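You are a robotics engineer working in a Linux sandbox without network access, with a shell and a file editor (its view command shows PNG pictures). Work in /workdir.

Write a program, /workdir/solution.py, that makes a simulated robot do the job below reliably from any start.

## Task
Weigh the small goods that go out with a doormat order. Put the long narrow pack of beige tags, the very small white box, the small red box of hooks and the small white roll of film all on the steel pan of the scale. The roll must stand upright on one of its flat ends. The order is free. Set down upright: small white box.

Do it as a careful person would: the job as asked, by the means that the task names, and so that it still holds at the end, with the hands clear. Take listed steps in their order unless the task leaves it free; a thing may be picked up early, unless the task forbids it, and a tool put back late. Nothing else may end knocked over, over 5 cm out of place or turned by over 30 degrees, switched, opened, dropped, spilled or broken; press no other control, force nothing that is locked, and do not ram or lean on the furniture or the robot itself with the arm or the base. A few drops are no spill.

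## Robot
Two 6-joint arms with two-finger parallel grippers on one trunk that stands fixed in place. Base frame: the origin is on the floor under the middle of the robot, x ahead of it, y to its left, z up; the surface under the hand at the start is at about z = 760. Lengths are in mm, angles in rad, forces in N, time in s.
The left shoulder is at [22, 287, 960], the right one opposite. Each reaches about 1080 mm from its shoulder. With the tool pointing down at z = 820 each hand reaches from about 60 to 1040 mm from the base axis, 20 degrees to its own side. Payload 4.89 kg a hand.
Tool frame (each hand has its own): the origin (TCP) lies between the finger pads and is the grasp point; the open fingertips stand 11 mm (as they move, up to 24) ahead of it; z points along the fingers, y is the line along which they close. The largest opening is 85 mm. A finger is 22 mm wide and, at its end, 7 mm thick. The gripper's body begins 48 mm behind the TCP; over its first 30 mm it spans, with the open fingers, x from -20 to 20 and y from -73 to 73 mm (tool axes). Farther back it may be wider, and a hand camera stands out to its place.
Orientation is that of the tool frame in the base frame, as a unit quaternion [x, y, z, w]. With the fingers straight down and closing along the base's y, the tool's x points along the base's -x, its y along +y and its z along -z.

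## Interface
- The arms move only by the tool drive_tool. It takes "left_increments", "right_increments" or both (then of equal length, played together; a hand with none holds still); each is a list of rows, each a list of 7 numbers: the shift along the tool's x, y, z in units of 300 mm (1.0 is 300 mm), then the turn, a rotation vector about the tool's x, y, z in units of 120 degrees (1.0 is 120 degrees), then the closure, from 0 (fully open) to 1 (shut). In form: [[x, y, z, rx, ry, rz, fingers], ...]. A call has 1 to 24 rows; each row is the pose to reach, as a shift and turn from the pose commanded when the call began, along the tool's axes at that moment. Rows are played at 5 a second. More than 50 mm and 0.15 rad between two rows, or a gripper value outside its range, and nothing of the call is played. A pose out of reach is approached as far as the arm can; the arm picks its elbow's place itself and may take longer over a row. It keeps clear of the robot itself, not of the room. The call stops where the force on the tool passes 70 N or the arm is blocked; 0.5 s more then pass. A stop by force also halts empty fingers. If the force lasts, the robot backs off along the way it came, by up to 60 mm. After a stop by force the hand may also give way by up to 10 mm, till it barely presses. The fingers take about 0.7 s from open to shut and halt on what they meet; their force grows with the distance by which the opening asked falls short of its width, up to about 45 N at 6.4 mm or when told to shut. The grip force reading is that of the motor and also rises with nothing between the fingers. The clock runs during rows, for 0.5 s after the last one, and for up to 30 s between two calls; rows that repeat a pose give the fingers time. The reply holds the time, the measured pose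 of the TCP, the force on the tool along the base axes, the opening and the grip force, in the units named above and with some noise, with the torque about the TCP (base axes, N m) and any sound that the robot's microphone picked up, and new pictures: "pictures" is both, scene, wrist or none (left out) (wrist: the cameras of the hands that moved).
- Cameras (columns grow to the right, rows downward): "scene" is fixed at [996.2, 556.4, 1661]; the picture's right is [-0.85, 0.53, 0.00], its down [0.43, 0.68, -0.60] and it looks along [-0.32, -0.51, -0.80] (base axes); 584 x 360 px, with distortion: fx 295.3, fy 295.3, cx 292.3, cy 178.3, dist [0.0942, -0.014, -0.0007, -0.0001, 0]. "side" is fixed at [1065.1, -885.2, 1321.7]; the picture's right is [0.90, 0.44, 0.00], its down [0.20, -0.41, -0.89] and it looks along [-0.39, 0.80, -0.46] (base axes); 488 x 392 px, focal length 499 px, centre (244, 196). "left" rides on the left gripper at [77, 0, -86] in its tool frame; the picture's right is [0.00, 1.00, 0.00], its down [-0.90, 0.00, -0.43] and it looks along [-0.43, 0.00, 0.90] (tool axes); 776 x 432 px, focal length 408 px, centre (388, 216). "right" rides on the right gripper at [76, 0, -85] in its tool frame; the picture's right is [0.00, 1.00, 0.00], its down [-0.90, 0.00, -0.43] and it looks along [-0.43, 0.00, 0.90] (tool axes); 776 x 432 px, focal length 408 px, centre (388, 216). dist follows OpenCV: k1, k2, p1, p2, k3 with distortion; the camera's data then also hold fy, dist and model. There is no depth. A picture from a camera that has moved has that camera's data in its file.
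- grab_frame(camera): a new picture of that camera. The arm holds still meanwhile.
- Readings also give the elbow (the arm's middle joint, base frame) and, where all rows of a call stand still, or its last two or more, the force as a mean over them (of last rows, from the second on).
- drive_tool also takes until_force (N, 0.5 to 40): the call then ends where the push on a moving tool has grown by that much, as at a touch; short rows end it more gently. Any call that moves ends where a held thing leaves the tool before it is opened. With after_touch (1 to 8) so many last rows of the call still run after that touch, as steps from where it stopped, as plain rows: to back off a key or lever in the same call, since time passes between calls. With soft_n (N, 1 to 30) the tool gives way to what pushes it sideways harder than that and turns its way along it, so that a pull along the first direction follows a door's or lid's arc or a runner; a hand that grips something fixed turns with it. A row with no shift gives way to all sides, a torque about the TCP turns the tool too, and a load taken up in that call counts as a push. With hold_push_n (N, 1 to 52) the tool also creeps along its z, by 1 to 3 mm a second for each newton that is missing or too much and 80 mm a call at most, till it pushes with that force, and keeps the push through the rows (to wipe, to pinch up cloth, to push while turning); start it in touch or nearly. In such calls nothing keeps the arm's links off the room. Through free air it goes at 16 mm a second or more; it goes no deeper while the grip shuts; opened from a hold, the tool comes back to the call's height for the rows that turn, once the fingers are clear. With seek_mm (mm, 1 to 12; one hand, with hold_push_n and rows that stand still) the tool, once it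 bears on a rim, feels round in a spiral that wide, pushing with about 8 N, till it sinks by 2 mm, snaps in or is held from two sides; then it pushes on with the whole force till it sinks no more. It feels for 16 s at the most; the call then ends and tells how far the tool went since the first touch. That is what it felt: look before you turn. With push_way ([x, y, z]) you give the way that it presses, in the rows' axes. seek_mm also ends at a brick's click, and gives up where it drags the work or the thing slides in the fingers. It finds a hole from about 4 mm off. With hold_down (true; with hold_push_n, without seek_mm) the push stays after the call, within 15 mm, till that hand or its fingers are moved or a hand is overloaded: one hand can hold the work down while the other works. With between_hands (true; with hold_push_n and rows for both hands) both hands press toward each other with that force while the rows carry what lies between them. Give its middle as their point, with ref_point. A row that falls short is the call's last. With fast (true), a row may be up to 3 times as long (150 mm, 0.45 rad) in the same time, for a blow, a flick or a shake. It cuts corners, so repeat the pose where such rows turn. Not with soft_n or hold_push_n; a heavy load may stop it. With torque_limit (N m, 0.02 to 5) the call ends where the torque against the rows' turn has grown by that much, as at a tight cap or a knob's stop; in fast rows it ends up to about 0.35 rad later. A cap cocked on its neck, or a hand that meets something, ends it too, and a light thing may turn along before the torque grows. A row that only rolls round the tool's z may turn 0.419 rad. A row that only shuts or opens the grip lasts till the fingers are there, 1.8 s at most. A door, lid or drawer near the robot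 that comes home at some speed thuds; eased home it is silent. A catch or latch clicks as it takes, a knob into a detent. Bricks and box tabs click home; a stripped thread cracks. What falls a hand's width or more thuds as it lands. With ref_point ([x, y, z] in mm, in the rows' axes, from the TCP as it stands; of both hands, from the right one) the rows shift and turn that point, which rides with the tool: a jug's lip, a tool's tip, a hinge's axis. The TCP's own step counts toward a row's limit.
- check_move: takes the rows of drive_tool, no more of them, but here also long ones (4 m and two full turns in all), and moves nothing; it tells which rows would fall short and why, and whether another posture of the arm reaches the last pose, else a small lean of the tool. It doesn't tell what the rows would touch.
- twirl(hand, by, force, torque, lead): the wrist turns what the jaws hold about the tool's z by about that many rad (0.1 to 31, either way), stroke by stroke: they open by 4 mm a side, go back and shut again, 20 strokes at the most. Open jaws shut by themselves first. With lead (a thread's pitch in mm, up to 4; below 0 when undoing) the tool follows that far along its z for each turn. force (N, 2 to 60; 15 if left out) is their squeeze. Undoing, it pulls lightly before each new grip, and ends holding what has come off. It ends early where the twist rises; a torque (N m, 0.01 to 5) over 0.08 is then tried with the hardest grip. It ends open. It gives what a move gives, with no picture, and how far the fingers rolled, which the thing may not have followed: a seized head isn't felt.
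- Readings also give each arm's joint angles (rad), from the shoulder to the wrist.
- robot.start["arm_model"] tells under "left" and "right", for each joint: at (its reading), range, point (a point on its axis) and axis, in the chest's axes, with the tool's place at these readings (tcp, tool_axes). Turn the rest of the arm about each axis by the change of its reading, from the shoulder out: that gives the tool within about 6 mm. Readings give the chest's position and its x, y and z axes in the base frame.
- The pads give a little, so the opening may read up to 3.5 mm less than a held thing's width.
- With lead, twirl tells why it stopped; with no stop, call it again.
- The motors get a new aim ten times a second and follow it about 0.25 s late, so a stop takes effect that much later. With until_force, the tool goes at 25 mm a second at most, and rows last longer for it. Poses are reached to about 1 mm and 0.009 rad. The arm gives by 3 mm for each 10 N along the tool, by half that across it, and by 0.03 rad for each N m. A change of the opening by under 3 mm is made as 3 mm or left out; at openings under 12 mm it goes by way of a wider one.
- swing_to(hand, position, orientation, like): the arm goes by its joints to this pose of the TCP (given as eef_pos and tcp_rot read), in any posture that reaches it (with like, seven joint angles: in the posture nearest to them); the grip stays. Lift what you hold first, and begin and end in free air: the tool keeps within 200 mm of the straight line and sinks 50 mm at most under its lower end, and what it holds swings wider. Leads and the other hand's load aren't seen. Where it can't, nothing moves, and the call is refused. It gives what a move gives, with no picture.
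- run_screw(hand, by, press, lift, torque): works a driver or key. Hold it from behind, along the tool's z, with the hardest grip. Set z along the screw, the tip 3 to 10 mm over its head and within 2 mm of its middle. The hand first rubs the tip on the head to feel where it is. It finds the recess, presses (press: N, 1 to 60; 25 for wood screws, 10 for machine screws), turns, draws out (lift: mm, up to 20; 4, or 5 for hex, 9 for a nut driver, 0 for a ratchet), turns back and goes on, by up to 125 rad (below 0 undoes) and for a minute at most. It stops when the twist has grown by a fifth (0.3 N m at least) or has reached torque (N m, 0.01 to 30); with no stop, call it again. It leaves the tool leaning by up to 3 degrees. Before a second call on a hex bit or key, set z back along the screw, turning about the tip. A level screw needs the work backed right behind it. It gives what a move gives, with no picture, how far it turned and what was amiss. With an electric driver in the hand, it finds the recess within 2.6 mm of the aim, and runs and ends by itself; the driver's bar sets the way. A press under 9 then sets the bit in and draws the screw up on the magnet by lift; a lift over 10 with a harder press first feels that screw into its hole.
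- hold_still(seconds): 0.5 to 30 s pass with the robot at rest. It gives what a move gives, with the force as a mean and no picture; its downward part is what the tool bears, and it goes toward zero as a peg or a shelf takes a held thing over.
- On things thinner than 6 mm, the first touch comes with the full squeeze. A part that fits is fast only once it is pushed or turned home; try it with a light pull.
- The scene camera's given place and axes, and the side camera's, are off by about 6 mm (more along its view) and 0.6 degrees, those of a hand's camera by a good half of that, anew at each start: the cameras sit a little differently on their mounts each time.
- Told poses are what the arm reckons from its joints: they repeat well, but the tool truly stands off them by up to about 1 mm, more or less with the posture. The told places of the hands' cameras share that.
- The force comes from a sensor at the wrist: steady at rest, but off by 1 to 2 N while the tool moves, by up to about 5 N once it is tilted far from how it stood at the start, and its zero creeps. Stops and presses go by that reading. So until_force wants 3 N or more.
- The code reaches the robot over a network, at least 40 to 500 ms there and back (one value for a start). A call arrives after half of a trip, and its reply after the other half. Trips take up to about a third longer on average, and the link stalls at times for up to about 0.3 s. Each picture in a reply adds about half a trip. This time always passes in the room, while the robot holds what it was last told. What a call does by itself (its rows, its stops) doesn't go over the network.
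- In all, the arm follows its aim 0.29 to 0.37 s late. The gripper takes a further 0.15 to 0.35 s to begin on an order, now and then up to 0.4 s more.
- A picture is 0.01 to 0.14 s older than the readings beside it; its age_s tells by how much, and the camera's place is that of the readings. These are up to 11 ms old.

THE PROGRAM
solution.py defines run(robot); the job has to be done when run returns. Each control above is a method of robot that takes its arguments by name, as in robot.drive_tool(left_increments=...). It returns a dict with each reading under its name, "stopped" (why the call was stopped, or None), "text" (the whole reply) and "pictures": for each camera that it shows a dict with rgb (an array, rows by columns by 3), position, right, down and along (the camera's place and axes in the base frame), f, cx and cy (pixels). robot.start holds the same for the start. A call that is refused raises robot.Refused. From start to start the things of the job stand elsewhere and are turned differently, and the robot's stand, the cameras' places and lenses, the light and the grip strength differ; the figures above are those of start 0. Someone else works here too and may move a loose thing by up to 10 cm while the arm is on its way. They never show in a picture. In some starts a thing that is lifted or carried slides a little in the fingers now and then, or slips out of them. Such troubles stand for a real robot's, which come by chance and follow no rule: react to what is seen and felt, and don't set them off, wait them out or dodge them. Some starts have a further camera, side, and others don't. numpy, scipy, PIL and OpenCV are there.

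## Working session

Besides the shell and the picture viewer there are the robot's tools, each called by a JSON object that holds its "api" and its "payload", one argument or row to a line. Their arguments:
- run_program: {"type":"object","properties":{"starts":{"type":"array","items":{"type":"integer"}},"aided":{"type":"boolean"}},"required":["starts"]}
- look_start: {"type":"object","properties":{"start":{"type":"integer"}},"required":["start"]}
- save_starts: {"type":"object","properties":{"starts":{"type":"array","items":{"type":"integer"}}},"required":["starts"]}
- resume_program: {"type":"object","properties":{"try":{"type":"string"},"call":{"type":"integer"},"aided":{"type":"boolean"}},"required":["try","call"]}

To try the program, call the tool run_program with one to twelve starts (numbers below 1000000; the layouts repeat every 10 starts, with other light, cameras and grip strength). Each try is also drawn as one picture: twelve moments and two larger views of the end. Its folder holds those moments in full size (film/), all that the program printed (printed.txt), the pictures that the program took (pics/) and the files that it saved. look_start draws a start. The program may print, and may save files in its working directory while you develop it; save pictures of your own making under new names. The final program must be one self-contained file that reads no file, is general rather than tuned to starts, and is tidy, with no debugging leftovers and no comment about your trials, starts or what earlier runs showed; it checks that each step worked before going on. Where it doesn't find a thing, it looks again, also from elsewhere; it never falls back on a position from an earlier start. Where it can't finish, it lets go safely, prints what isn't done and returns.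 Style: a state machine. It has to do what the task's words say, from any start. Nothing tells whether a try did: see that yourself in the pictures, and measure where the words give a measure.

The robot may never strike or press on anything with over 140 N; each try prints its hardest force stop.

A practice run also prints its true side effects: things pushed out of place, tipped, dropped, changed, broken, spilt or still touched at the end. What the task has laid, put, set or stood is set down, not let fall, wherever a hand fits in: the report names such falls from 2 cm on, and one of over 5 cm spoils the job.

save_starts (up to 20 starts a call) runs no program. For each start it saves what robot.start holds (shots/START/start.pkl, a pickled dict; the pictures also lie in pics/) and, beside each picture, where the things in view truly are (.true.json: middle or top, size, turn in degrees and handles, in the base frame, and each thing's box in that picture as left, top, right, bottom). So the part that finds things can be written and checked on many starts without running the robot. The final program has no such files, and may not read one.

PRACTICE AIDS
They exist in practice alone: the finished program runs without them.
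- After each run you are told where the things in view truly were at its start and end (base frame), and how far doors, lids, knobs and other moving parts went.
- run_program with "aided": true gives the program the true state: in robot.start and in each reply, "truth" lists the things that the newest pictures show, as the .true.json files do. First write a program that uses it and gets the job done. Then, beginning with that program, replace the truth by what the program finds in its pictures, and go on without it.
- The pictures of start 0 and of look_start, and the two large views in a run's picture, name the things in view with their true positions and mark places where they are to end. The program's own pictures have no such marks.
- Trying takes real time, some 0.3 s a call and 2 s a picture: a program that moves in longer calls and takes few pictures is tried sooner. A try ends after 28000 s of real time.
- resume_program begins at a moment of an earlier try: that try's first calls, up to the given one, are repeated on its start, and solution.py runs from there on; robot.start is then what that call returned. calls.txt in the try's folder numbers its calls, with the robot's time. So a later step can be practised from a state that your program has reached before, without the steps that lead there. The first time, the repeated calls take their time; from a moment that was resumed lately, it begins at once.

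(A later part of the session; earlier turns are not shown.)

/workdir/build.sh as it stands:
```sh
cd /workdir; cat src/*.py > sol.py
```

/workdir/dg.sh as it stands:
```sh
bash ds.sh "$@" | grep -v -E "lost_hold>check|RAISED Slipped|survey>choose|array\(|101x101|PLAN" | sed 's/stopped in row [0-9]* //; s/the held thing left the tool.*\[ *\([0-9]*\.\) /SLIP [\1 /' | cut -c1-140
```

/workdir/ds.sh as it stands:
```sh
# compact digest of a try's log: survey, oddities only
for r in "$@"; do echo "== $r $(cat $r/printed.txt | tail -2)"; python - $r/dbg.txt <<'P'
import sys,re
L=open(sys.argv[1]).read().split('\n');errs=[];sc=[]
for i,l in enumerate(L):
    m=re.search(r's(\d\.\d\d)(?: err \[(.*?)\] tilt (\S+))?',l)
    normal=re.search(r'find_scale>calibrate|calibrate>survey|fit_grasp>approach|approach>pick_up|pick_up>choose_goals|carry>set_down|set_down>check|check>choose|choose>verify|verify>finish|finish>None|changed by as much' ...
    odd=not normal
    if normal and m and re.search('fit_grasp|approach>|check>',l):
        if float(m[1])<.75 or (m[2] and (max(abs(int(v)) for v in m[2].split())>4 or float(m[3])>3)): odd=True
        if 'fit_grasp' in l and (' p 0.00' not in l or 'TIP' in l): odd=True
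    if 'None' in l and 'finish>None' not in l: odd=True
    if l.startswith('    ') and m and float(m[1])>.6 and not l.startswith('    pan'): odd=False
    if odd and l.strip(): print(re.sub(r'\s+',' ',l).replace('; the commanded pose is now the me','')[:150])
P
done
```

```bash
cd /workdir; cp solution.py dev_build.py; cp sol.py solution.py; bash dg.sh runs/025_start*
```

```text
== runs/025_start220 All four things are on the pan.
== runs/025_start221 All four things are on the pan.
== runs/025_start222 All four things are on the pan.
 90.2 #32 p13 approach>choose (0s) red 70x45x24 [ 577 -176 760] y-11 s0.99 err [ 2 -83 0] tilt 0
== runs/025_start223 All four things are on the pan.
== runs/025_start224 All four things are on the pan.
== runs/025_start225 All four things are on the pan.
 87.3 #32 p13 approach>choose (0s) red 70x45x24 [ 445 -111 760] y-53 s0.99 err [-28 88 0] tilt 0
== runs/025_start226 All four things are on the pan.
== runs/025_start227 All four things are on the pan.
 stop#69 (left hand): SLIP [817. 206. 859.] 46.8 [0.3, 0.1, 0.2]
 stop#84 (left hand): SLIP [508. -101. 845.] 42.7 [0.3, -0.1, 0.3]
== runs/025_start228 All four things are on the pan.
 stop#51 (right hand): SLIP [520. -202. 825.] 3.6 [0.1, 0.5, 0.4]
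 184.9 #58 p18 look_closer>read_label (3s) 
 201.2 #63 p20 read_label>fit_grasp (2s) upside [0. 0. 1.]
 stop#72 (right hand): SLIP [524. -173. 826.] 0.0 [-0.2, 0.2, -0.5]
 246.4 #79 p23 look_closer>read_label (3s) 
 262.9 #84 p25 read_label>fit_grasp (2s) upside [0. 0. 1.]
 314.6 #101 p27 look_closer>choose (0s) 
 314.6 #101 p27 choose>survey (0s) 
 stop#162 (left hand): SLIP [564. -53. 820.] 0.0 [0.6, 0.2, -0.2]
== runs/025_start229 All four things are on the pan.
 roll of film 58x58x62 [878 217 760] y0 s0.46
 121.0 #44 p15 fit_grasp>approach (0s) small 40x21x26 [ 662 -248 760] y-55 s0.79 err [0 0 0] tilt 0 | right yaw -55 p 0.50 w 21 sh 0 op 45
== runs/025_start231 All four things are on the pan.
 stop#110 (left hand): SLIP [556. -73. 810.] 0.0 [0.5, 0.7, -0.4]
== runs/025_start235 All four things are on the pan.
 264.9 #88 p23 approach>choose (1s) roll 58x58x62 [505 -41 760] y0 s0.92 err [-43 -46 0] tilt 0
```

```bash
cd /workdir; ls; md5sum solution.py sol.py final_v1.py; wc -l solution.py; cat mk.sh; ls runs | tail -30
```

```text
__pycache__
build.sh
crops.py
data.py
dev.py
dev_build.py
devsab.py
devtail.py
dg.sh
ds.sh
ev.py
explore1.py
final_v1.py
geo.py
kin.py
lsheet.py
mk.sh
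mont.py
pics
runs
s1.out
s2.out
sheet.py
shots
sol.py
solution.py
src
start0
sub.py
t2.py
tab.py
tb.py
tc.py
tc2.py
tcal.py
tcal2.py
te.out
te.pkl
te.py
tf.py
tk.py
tmem.py
tnear.py
tnear2.py
tp.py
tpack.py
tplan.py
tq.py
tsweep.py
ttip.py
tv.py
tw.py
tw2.pkl
tw2.py
tw3.py
tw4.py
twr.py
v
a181501229e340b3c312e58ecdf23123  solution.py
a181501229e340b3c312e58ecdf23123  sol.py
26c82a2994394aae00f435509ffde0e7  final_v1.py
1395 solution.py
cd /workdir; bash build.sh
if [ "$1" = final ]; then cp sol.py solution.py
elif [ -n "$1" ]; then (cat sol.py devtail.py; sed "s/=MODE/='$1'/" devsab.py) > solution.py
else cat sol.py devtail.py > solution.py; fi; python -c "import solution"
023_start104
023_start105
023_start106
023_start107
023_start108
023_start109
024_start200
024_start201
024_start202
024_start203
024_start204
024_start205
024_start206
024_start207
024_start208
024_start209
024_start211
024_start215
025_start220
025_start221
025_start222
025_start223
025_start224
025_start225
025_start226
025_start227
025_start228
025_start229
025_start231
025_start235
```

```bash
cd /workdir; cat solution.py | head -520
```

```text
"""Weigh the small goods: tags, white box, red box and film roll go on the pan of the scale.

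The hand cameras find the things by fitting their outlines to the edges in a picture. A state
machine then takes one thing at a time; what lies out of reach of the arm beside the scale is
passed to it by way of a free spot on the table. Lengths are in mm, angles in rad, forces in N.
A hand's pose is (x, y, z, yaw, pitch): at pitch 0 the fingers point down, and at yaw 0 the
camera is on the robot's side of them.
"""
import itertools
from dataclasses import dataclass, field, replace
from functools import cached_property, lru_cache

import cv2
import numpy as np
from scipy.spatial.transform import Rotation

TABLE_Z = 760.0
PAN_Z = TABLE_Z + 105.0
WORK_AREA = np.array([[330.0, -700.0], [1050.0, 550.0]])
UP = np.array([0.0, 0.0, 1.0])


# ---------------------------------------------------------------- small helpers

def ramp(value, low, high):
    """0 at low, 1 at high, straight between and level beyond."""
    return np.clip((value - low) / (high - low), 0.0, 1.0)


def wrap(angle, period=2 * np.pi):
    return (angle + period / 2) % period - period / 2


def about_z(angle):
    c, s = np.cos(angle), np.sin(angle)
    return np.array([[c, -s, 0.0], [s, c, 0.0], [0.0, 0.0, 1.0]])


def about_y(angle):
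    c, s = np.cos(angle), np.sin(angle)
    return np.array([[c, 0.0, s], [0.0, 1.0, 0.0], [-s, 0.0, c]])


def lattice(*axes):
    """Every combination of the given values, one to a row."""
    return np.stack(np.meshgrid(*axes, indexing="ij"), -1).reshape(-1, len(axes)).astype(float)


def span(low, high, step):
    """Evenly spaced values from low to high, at most step apart."""
    return np.linspace(low, high, int(np.ceil(np.linalg.norm(np.subtract(high, low)) / step)) + 1)


def around(spot, reach):
    """The square about a spot, as two xy corners."""
    return np.array([spot[:2] - reach, spot[:2] + reach])


# ---------------------------------------------------------------- shapes of the things

@dataclass(eq=False)
class Shape:
    """A convex thing as it rests on z = 0, with its longer side along x."""
    size: np.ndarray
    ends: np.ndarray        # the two ends of each edge
    normals: np.ndarray     # the normals of the two faces that meet in each edge
    smooth: np.ndarray      # edges of a round wall, which show only as its outline
    paint: dict             # colour name: points on the thing that have this colour
    round: bool = False     # round as seen from above
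    turns: tuple = (-np.pi / 2, np.pi / 2)

    @property
    def radius(self):
        return self.size[0] / 2 if self.round else float(np.hypot(*self.size[:2])) / 2

    @cached_property
    def points(self):
        """Points all round its footprint."""
        if self.round:
            return circle(self.radius, 0.0, 16)
        x, y = self.size[:2] / 2
        return lattice(span(-x, x, 14), span(-y, y, 14), [0.0])


def box(size, colour, along=(-0.3, 0.0, 0.3), across=(-0.25, 0.25), outline_only=False, **options):
    size = np.array(size, float)
    ends, normals = [], []
    for axis, first, second in itertools.product(range(3), (-1, 1), (-1, 1)):
        run, one, other = np.roll(np.eye(3), -axis, 0)
        middle = first * one + second * other + UP
        ends.append([(middle - run) * size / 2, (middle + run) * size / 2])
        normals.append([first * one, second * other])
    paint = {colour: lattice(along, across, [1.0]) * size}
    return Shape(size, np.array(ends), np.array(normals), np.full(12, outline_only), paint, **options)


def circle(radius, height, count, start=0.0):
    angles = 2 * np.pi * (np.arange(count) + start) / count
    return np.stack([radius * np.cos(angles), radius * np.sin(angles), np.full(count, height)], -1)


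def reel(width, height, bore, colour, core=None, sides=20):
    """A roll of film or tape that stands on a flat end."""
    outward = circle(1.0, 0.0, sides, 0.5)
    ends, normals, smooth = [], [], []
    for level, face in ((0.0, -UP), (height, UP)):
        for radius, beside in ((width / 2, outward), (bore / 2, [face] * sides)):
            rim = circle(radius, level, sides)
            ends += list(zip(rim, np.roll(rim, -1, 0)))
            normals += [(face, normal) for normal in beside]
            smooth += [False] * sides
    ends += list(zip(circle(width / 2, 0.0, sides), circle(width / 2, height, sides)))
    normals += list(zip(outward, np.roll(outward, 1, 0)))
    smooth += [True] * sides
    paint = {colour: circle((width + bore) / 4, height, 10)}
    if core:
        paint[core] = circle(bore / 5, height, 3)
    return Shape(np.array([width, width, height], float), np.array(ends), np.array(normals),
                 np.array(smooth), paint, round=True, turns=(0.0, 0.0))


def laid_down(standing, colour):
    """The same roll on its side, with its axis along x."""
    width, _, length = standing.size
    tip = about_y(np.pi / 2)
    size = np.array([length, width, width])
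    paint = {colour: lattice((-0.3, 0.0, 0.3), (-0.15, 0.15), [0.97]) * size}
    return Shape(size, standing.ends @ tip.T + [-length / 2, 0.0, width / 2],
                 standing.normals @ tip.T, standing.smooth, paint)


def lettering(*lines):
    """A picture of printed lines (text, width in mm) that are 5 mm high, at two pixels to the mm."""
    rows = []
    for text, width in lines:
        ink = cv2.putText(np.zeros((60, 200), np.uint8), text, (10, 45), cv2.FONT_HERSHEY_SIMPLEX, 1.4, 255, 5)
        x, y, w, h = cv2.boundingRect(ink)
        line = cv2.resize(ink[y:y + h, x:x + w], (2 * width, 10), interpolation=cv2.INTER_AREA)
        rows.append(np.pad(line, ((2, 2), (18 - width, 18 - width))))
    return cv2.GaussianBlur(np.float32(255 - np.vstack(rows)), (0, 0), 0.8)


WHITE_BOX_LABEL = lettering(("No.10", 17), ("1000", 13))
PAN = box((226, 315, 10), "neutral", turns=(-0.5, 0.5))
BLACK_BOX = box((193, 193, 76), "dark", along=(-0.4, 0.0, 0.4), across=(-0.4, 0.0, 0.4),
                outline_only=True, turns=(-np.pi / 4, np.pi / 4))
TAPE = reel(101, 46, 76, "yellow")
ROLL = reel(58, 62, 24, "film", core="bore")
TAG_ENDS = (-0.44, -0.32, -0.2, 0.2, 0.32, 0.44)
SHAPES = {
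    "red": [box(size, "red") for size in ((70, 45, 24), (70, 24, 45), (45, 24, 70))],
    "white": [box(size, "white", along=(-0.25, 0.0, 0.25), across=(-0.12, 0.12))
              for size in ((40, 21, 26), (40, 26, 21), (26, 21, 40))],
    "roll": [ROLL, laid_down(ROLL, "film")],
    "tags": [box(size, "beige", along=TAG_ENDS) for size in ((165, 26, 16), (165, 16, 26))],
}


@dataclass(eq=False)
class Place:
    """A shape at a place: the middle of its foot, its turn about the vertical, and how well it was seen."""
    shape: Shape
    foot: np.ndarray
    yaw: float
    score: float = 0.0

    @property
    def middle(self):
        return self.foot + UP * self.shape.size[2] / 2

    @property
    def top(self):
        return self.foot + UP * self.shape.size[2]

    @property
    def points(self):
        return self.shape.points @ about_z(self.yaw).T + self.foot

    def apart(self, other):
        return float(np.linalg.norm(self.foot[:2] - other.foot[:2]))

    def agrees(self, other, within):
        turned = 0.0 if self.shape.round else abs(wrap(self.yaw - other.yaw, np.pi))
        return self.shape is other.shape and np.linalg.norm(self.foot - other.foot) < within and turned < 0.2

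    def beside(self, points):
        """How far points lie outside its footprint; below 0 within it."""
        local = (points[..., :2] - self.foot[:2]) @ about_z(self.yaw)[:2, :2]
        if self.shape.round:
            return np.linalg.norm(local, axis=-1) - self.shape.radius
        out = abs(local) - self.shape.size[:2] / 2
        return np.linalg.norm(np.maximum(out, 0), axis=-1) + np.minimum(out.max(-1), 0)

    def distance(self, points):
        above = abs(points[..., 2] - self.middle[2]) - self.shape.size[2] / 2
        return np.hypot(np.maximum(self.beside(points), 0), np.maximum(above, 0))


# ---------------------------------------------------------------- seeing

class View:
    """A picture of a hand camera, with the edges and colours that shapes are matched against."""
    DIRECTIONS = 12

    def __init__(self, picture, eye, cast, own_fingers):
        self.rgb = np.asarray(picture["rgb"])
        self.eye = eye
        self.cast = cast
        self.axes = np.array([picture["right"], picture["down"], picture["along"]], float)
        self.focal = float(picture["f"])
        self.centre = np.array([picture["cx"], picture["cy"]], float)
        self.height, self.width = self.rgb.shape[:2]
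        hidden = np.zeros((self.height, self.width), np.uint8)
        for corners in own_fingers:
            cv2.fillConvexPoly(hidden, cv2.convexHull(self.project(corners).astype(np.int32)), 1)
        hidden = cv2.dilate(hidden, np.ones((19, 19), np.uint8))
        hidden[:2] = hidden[-2:] = hidden[:, :2] = hidden[:, -2:] = 1
        self.open = hidden == 0

    def project(self, points):
        local = (points - self.eye) @ self.axes.T
        return self.centre + self.focal * local[..., :2] / np.maximum(local[..., 2:], 10.0)

    def pixels(self, columns, rows):
        """Indices into a flattened picture; spots outside it fall on its hidden border."""
        return (np.clip(rows, 0, self.height - 1).astype(np.int32) * self.width
                + np.clip(columns, 0, self.width - 1).astype(np.int32))

    def shows(self, points):
        return self.open.ravel()[self.pixels(*np.moveaxis(self.project(points), -1, 0))]

    @cached_property
    def edges(self):
        """For each direction, how surely a clean edge of that direction passes each pixel."""
        logs = np.log(np.float32(self.rgb) + 30.0)
        red, green, blue = np.moveaxis(logs, -1, 0)
        tint = cv2.GaussianBlur(np.dstack([red + blue - 2 * green, red - blue]), (0, 0), 0.8)
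        image = cv2.GaussianBlur(np.dstack([logs.mean(-1), tint]), (0, 0), 0.9)
        slope_x = cv2.Sobel(image, -1, 1, 0, scale=1 / 8)
        slope_y = cv2.Sobel(image, -1, 0, 1, scale=1 / 8)
        x, y = np.meshgrid(np.arange(-5, 6), np.arange(-5, 6))
        maps = []
        for angle in np.arange(self.DIRECTIONS) * np.pi / self.DIRECTIONS:
            c, s = float(np.cos(angle)), float(np.sin(angle))
            along, across = x * c + y * s, y * c - x * s
            stroke = np.exp(-along ** 2 / 16 - across ** 2 / 0.6)
            flanks = np.exp(-along ** 2 / 4 - (abs(across) - 3) ** 2 / 0.8)
            step = self.strength(cv2.filter2D(slope_y * c - slope_x * s, -1, stroke / stroke.sum()))
            crest = np.maximum(step - cv2.filter2D(step, -1, flanks / flanks.sum()), 0)
            clutter = cv2.filter2D(self.strength(slope_x * c + slope_y * s), -1, stroke / stroke.sum())
            maps.append(np.uint8(255 * ramp(crest / (crest + 0.7 * clutter + 0.002), 0.28, 0.75) * self.open))
        return np.array(maps)

    @staticmethod
    def strength(slopes):
        return np.sqrt(cv2.transform(slopes * slopes, np.ones((1, 3))))

    @lru_cache(maxsize=6)
    def edges_within(self, slack):
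        """The edges, widened by so many pixels."""
        disc = cv2.getStructuringElement(cv2.MORPH_ELLIPSE, (2 * slack + 1, 2 * slack + 1))
        return np.array([cv2.dilate(one, disc) for one in self.edges]).ravel()

    @cached_property
    def colours(self):
        """How well each pixel fits each named colour (0 to 255), whatever the exposure and the colour cast."""
        soft = cv2.GaussianBlur(np.float32(self.rgb), (0, 0), 1.2) + 1.0
        grey = soft.mean(-1)
        burnt = ramp(grey, 228, 248)
        balanced = soft * (self.cast.mean() / self.cast) ** (1 - burnt[..., None])
        red, green, blue = np.moveaxis(balanced, -1, 0)
        light = grey / np.percentile(grey[self.open], 92)
        neutral = ramp(1 - balanced.min(-1) / balanced.max(-1), 0.2, 0.1)
        warmth = (red - blue) / red
        hue = (green - blue) / np.maximum(red - blue, 1.0)
        rough = np.hypot(cv2.Sobel(grey, -1, 1, 0), cv2.Sobel(grey, -1, 0, 1)) / (8 * grey)
        even = ramp(cv2.blur(rough, (5, 5)), 0.03, 0.012)
        beige = (ramp(warmth + 0.025 * burnt, 0.03, 0.09) * ramp(warmth, 0.6, 0.45)
                 * ramp(hue, 0.08, 0.2) * ramp(hue, 1.15, 0.95))
        fits = {
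            "red": ramp(warmth, 0.06, 0.2) * ramp(hue, 0.3, 0.18),
            "beige": np.maximum(beige * ramp(light, 0.2, 0.35), 0.62 * burnt),
            "yellow": ramp(warmth, 0.15, 0.35) * ramp(hue, 0.5, 0.7),
            "white": neutral * ramp(light, 0.3, 0.45) * (0.5 + 0.5 * even),
            "film": neutral * ramp(light, 0.25, 0.4),
            "bore": ramp(light, 0.55, 0.35),
            "dark": ramp(light, 0.55, 0.35),
            "neutral": neutral * ramp(light, 0.15, 0.25),
            "table": neutral * ramp(light, 0.45, 0.6) * even,
        }
        return {name: np.uint8(255 * fit + 0.5).ravel() for name, fit in fits.items()}

    def spots(self, points, poses):
        """The columns and rows at which a shape's points appear, for each pose (x, y, z, yaw)."""
        x, y, z = points.T
        one, yaws = np.ones(len(points)), poses[:, 3]
        terms = np.float32(np.column_stack([poses[:, :3] - self.eye, np.cos(yaws), np.sin(yaws), np.ones(len(poses))]))
        right, down, ahead = (terms @ np.float32([a * one, b * one, c * one, a * x + b * y, b * x - a * y, c * z])
                              for a, b, c in self.axes)
        scale = self.focal / np.maximum(ahead, 10.0)
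        return right * scale + float(self.centre[0]), down * scale + float(self.centre[1])

    def paint_match(self, shape, poses):
        match = np.ones(len(poses))
        for colour, points in shape.paint.items():
            at = self.pixels(*self.spots(points, poses))
            seen = self.open.ravel()[at]
            match *= (self.colours[colour][at] * seen).sum(1) / 255 / np.maximum(seen.sum(1), len(points) / 2)
        return match

    def outline_match(self, shape, poses, slack, samples):
        """How well the edges that the shape would show in each pose are there, from 0 to 1."""
        c, s = np.cos(poses[:, 3]), np.sin(poses[:, 3])
        x, y, z = (self.eye - poses[:, :3]).T
        eye = np.stack([c * x + s * y, c * y - s * x, z], -1)
        middles = shape.ends.mean(1)
        one, other = (eye @ normals.T > (middles * normals).sum(1) for normals in np.moveaxis(shape.normals, 1, 0))
        visible = np.where(shape.smooth, one ^ other, one | other)
        used = visible.any(0)
        (u, v), (end_u, end_v) = (self.spots(ends, poses) for ends in np.moveaxis(shape.ends[used], 1, 0))
        du, dv = end_u - u, end_v - v
        length = np.hypot(du, dv) + 0.1
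        direction = np.rint(np.arctan2(dv, du) * (self.DIRECTIONS / np.pi)).astype(np.int32) % self.DIRECTIONS
        layer = direction * self.open.size
        edges = self.edges_within(slack)
        found, seen = np.zeros_like(u), np.zeros_like(u)
        for fraction in np.linspace(0, 1, samples + 2)[1:-1].tolist():
            at = self.pixels(u + du * fraction, v + dv * fraction)
            found += edges[layer + at]
            seen += self.open.ravel()[at]
        found, seen = found / (255 * samples), seen / samples
        height = middles[used, 2] / shape.size[2]
        weight = visible[:, used] * np.minimum(length / 8, np.sqrt(length / 8)) * (0.4 + 0.6 * height)
        in_view = np.maximum((weight * seen).sum(1), 0.8 * weight.sum(1)) + 0.01
        if not shape.smooth.any() and slack < 2:
            for fraction in (-9 / length, 1 + 9 / length):
                found -= 0.25 * seen * edges[layer + self.pixels(u + du * fraction, v + dv * fraction)] / 255
        return (weight * found).sum(1) / in_view

    def match(self, shape, poses, slack, samples):
        paint = self.paint_match(shape, poses)
        likely = np.flatnonzero(paint > 0.45)
        scores = np.zeros(len(poses))
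        for part in np.array_split(likely, len(likely) * len(shape.ends) // 30000 + 1):
            if len(part):
                scores[part] = ramp(paint[part], 0.1, 0.85) * self.outline_match(shape, poses[part], slack, samples)
        return scores

    def refine(self, shape, pose, step, give=4.0):
        """Climb to the best pose nearby; its height may give a little, as the camera's own does."""
        level = pose[2]
        sight = (pose[:3] + UP * shape.size[2] - self.eye) / (pose[2] + shape.size[2] - self.eye[2])
        moves = lattice((0, -1, 1), (0, -1, 1), (0, -1, 1), (0,) if shape.round else (0, -1, 1))
        per_mm = self.focal / np.linalg.norm(pose[:3] - self.eye)
        samples = int(np.clip(150 / len(shape.ends), 2, 12))
        while step * per_mm > 0.4:
            shifts = moves * [step, step, 0.0, step / shape.radius]
            shifts[:, :3] += moves[:, 2:3] * sight * min(step, 2.0)
            for _ in range(6):
                poses = pose + shifts
                scores = self.match(shape, poses, int(step * per_mm * 0.6), samples)
                best = int(np.argmax(scores * (abs(poses[:, 2] - level) <= give)))
                pose = poses[best]
                if best == 0:
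                    break
            step /= 2
        score = float(self.match(shape, pose[None], 1, samples)[0])
        return Place(shape, pose[:3], float(pose[3]), score)

    def find(self, shape, level, area, count=3):
        """The best fits of a shape that rests at the given level, within area (two xy corners)."""
        step = float(np.clip(shape.size[1] / 7, 3.0, 9.0))
        places = lattice(span(area[0][0], area[1][0], step), span(area[0][1], area[1][1], step), [level])
        tops = places + UP * shape.size[2]
        places = places[self.shows(tops) & (np.linalg.norm(tops - self.eye, axis=1) < 750)]
        if not len(places):
            return []
        yaws = span(*shape.turns, 1.3 * step / shape.radius)
        ranges = np.linalg.norm(places + UP * shape.size[2] - self.eye, axis=1)
        slacks = np.rint(0.7 * step * self.focal / ranges).astype(int)
        samples = int(np.clip(shape.size[1] / 25, 3, 7)) if len(shape.ends) < 20 else 1
        scores = np.zeros((len(places), len(yaws)))
        for slack, (index, yaw) in itertools.product(np.unique(slacks), enumerate(yaws)):
            chosen = slacks == slack
            poses = np.column_stack([places[chosen], np.full(chosen.sum(), yaw)])
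            scores[chosen, index] = self.match(shape, poses, int(slack), samples)
        best, found = scores.max(1), []
        while len(found) < 3 * count and best.max() > 0.25:
            index = int(best.argmax())
            found.append(self.refine(shape, np.append(places[index], yaws[scores[index].argmax()]), step * 0.7))
            best[np.linalg.norm(places - places[index], axis=1) < min(shape.size[1] / 2, 22.0)] = 0
        found = distinct(found, 0.8 * shape.size[1])[:count]
        return [replace(one, foot=np.append(one.foot[:2], level)) for one in found]

    def read(self, label, place, end):
        """Which way is up for a label on an end (1 or -1) of a box, in the box's axes; None if none shows."""
        fit = self.refine(place.shape, np.append(place.foot, place.yaw), 3.0)
        outward, up = np.array([end, 0.0, 0.0]), np.eye(3)[1 + np.argmax(fit.shape.size[1:])]
        face = lattice(span(15, -15, 0.5), span(-12.5, 12.5, 0.5)) @ [up, np.cross(up, outward)]
        at = self.project((face + outward * fit.shape.size / 2) @ about_z(fit.yaw).T + fit.middle) - 0.5
        patch = cv2.remap(np.float32(self.rgb).mean(-1), np.float32(at).reshape(61, 51, 2), None, cv2.INTER_CUBIC)
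        patch, label = (cv2.GaussianBlur(one, (0, 0), 0.5) - cv2.GaussianBlur(one, (0, 0), 2.5)
                        for one in (patch, label))
        right, wrong = (cv2.matchTemplate(patch, one, cv2.TM_CCOEFF_NORMED).max()
                        for one in (label, cv2.flip(label, -1)))
        return up * np.sign(right - wrong) if max(right, wrong) > 0.45 and abs(right - wrong) > 0.1 else None


def distinct(places, apart):
    """The places, best seen first, without those that are near a better one."""
    kept = []
    for one in sorted(places, key=lambda place: -place.score):
        if all(one.apart(other) > apart for other in kept):
            kept.append(one)
    return kept


def locate(views, shape, level, area=WORK_AREA):
    """Where the views agree that a shape rests, scored by the two that show it best."""
    agreed = []
    guesses = [one for view in views for one in view.find(shape, level, area)]
    for guess in distinct(guesses, 12.0)[:8]:
        pose = np.append(guess.foot, guess.yaw)
        fits = [view.refine(shape, pose, 5.0) for view in views if view.shows(guess.top)]
        fits = sorted(fits or [guess], key=lambda fit: -fit.score)[:2]
        foot = np.mean([fit.foot for fit in fits if fit.score >= 0.8 * fits[0].score], 0)
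        agreed.append(Place(shape, np.append(foot[:2], level), fits[0].yaw, sum(fit.score for fit in fits) / 2))
    return distinct(agreed, 0.8 * shape.size[1])


def colour_cast(picture):
    """The colour of the brighter grey parts of a picture that shows much of the table."""
    rgb = cv2.GaussianBlur(np.asarray(picture["rgb"], np.float32), (0, 0), 2).reshape(-1, 3) + 1.0
    top = rgb.max(1)
    plain = rgb[(top - rgb.min(1) < 0.25 * top) & (top < 245) & (top > 0.5 * np.percentile(top, 90))]
    return np.median(plain, 0) if len(plain) > 500 else np.ones(3, np.float32)


def camera_offset(pictures, tcp, turn, gap):
    """How far a hand camera sits from its told place (tool axes), by where it sees the open pads.

    The fingers reach in from the lower edge and stay dark in all the pictures; the pose is that of
    the last one. The answer is None where they don't stand out.
    """
    view = View(pictures[-1], np.array(pictures[-1]["position"], float), None, [])
    grey = np.max([np.mean(picture["rgb"], -1) for picture in pictures], 0)
    patches = cv2.connectedComponents(np.uint8(cv2.medianBlur(np.uint8(grey), 3) < 0.66 * np.median(grey)))[1]
    dark = np.argwhere(np.isin(patches, patches[-1]) & (patches > 0))[:, ::-1] + 0.5
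    slopes, values = [], []
    for side, (axis, x, behind) in itertools.product((-1, 1), ((0, -11.0, 4.5), (1, 9.0, 0.0))):
        corner = tcp + turn @ [x, side * gap / 2, fingertip(gap) - behind]
        near = dark[np.linalg.norm(dark - view.project(corner), axis=1) < 45, axis]
        if len(near) < 100:
            return None
        extreme = near.max() if (side, axis) == (-1, 0) else near.min()
        plane = view.axes[axis] - view.axes[2] * (extreme - view.centre[axis]) / view.focal
        slopes.append(plane @ turn)
        values.append(plane @ (corner - view.eye))
    offset = np.linalg.lstsq(np.array(slopes), np.array(values), rcond=None)[0]
    return offset if np.linalg.norm(offset) < 14 and abs(values[1] - values[3]) < 2.5 else None


# ---------------------------------------------------------------- the hand's own shape

MAX_GAP = 85.0
CAMERA_AXIS = np.array([-0.43, 0.0, 0.90])


def tool(pose):
    """The tool's axes, as columns, for one pose or many."""
    return Rotation.from_euler("ZY", np.asarray(pose)[..., 3:] * [1, -1]).as_matrix() * [-1, 1, -1]


def carried(points, poses):
    """Where points given in the tool frame are, in each of the poses."""
    return points @ np.swapaxes(tool(poses), -1, -2) + poses[..., None, :3]


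def drawn_back(pose, rise, back=0.0):
    """The pose drawn back along the fingers by rise, and toward the camera's side by back."""
    return pose + np.append(tool(pose) @ [back, 0.0, -rise], [0.0, 0.0])


def raised(pose, height):
    return pose + [0.0, 0.0, height, 0.0, 0.0]


def fingertip(gap):
    """How far the fingertips stand ahead of the TCP at this opening."""
    return np.sqrt(57.15 ** 2 - (gap / 2 - 5.2) ** 2) - 32.9


def finger_parts(gap):
    """The corners of the convex parts of both fingers and of the palm, in the tool frame."""
    half, tip = gap / 2, fingertip(gap)
    knuckle = (np.interp(gap, (0, 43, 85), (62, 68, 71)), -np.interp(gap, (0, 43, 85), (66, 80, 94)))
    sections = (
        (11, [(half, tip), (half + 7, tip), (half + 13, tip - 7), (half + 13, tip - 42), (half, tip - 42)]),
        (18, [(half + 2, tip - 42), (half + 32, tip - 47), knuckle, (5, -80)]),
        (20, [(0, -50), (22, -50), (42, -85), (0, -85)]),
    )
    return [np.array([(x, side * y, z) for x in (-width, width) for y, z in outline])
            for side in (-1, 1) for width, outline in sections]


BODY = np.vstack([
    lattice(span(38, 102, 16), (-14, 14), (-86, -120)),
    lattice((-56, -43, -30), (-19, 0, 19), (-86, -126)),
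    *(circle(radius, -behind, 12) for radius, behind in ((38, 103), (40, 140), (48, 180), (60, 240), (60, 300))),
])


def hand_points(gap, step=12.0):
    """Points on the outside of the hand, with its camera and wrist, in the tool frame."""
    lines = [span(one, other, step)[1:] for part in finger_parts(gap) for one, other in zip(part, np.roll(part, -1, 0))]
    return np.vstack([*lines, BODY])


# ---------------------------------------------------------------- moving an arm
```

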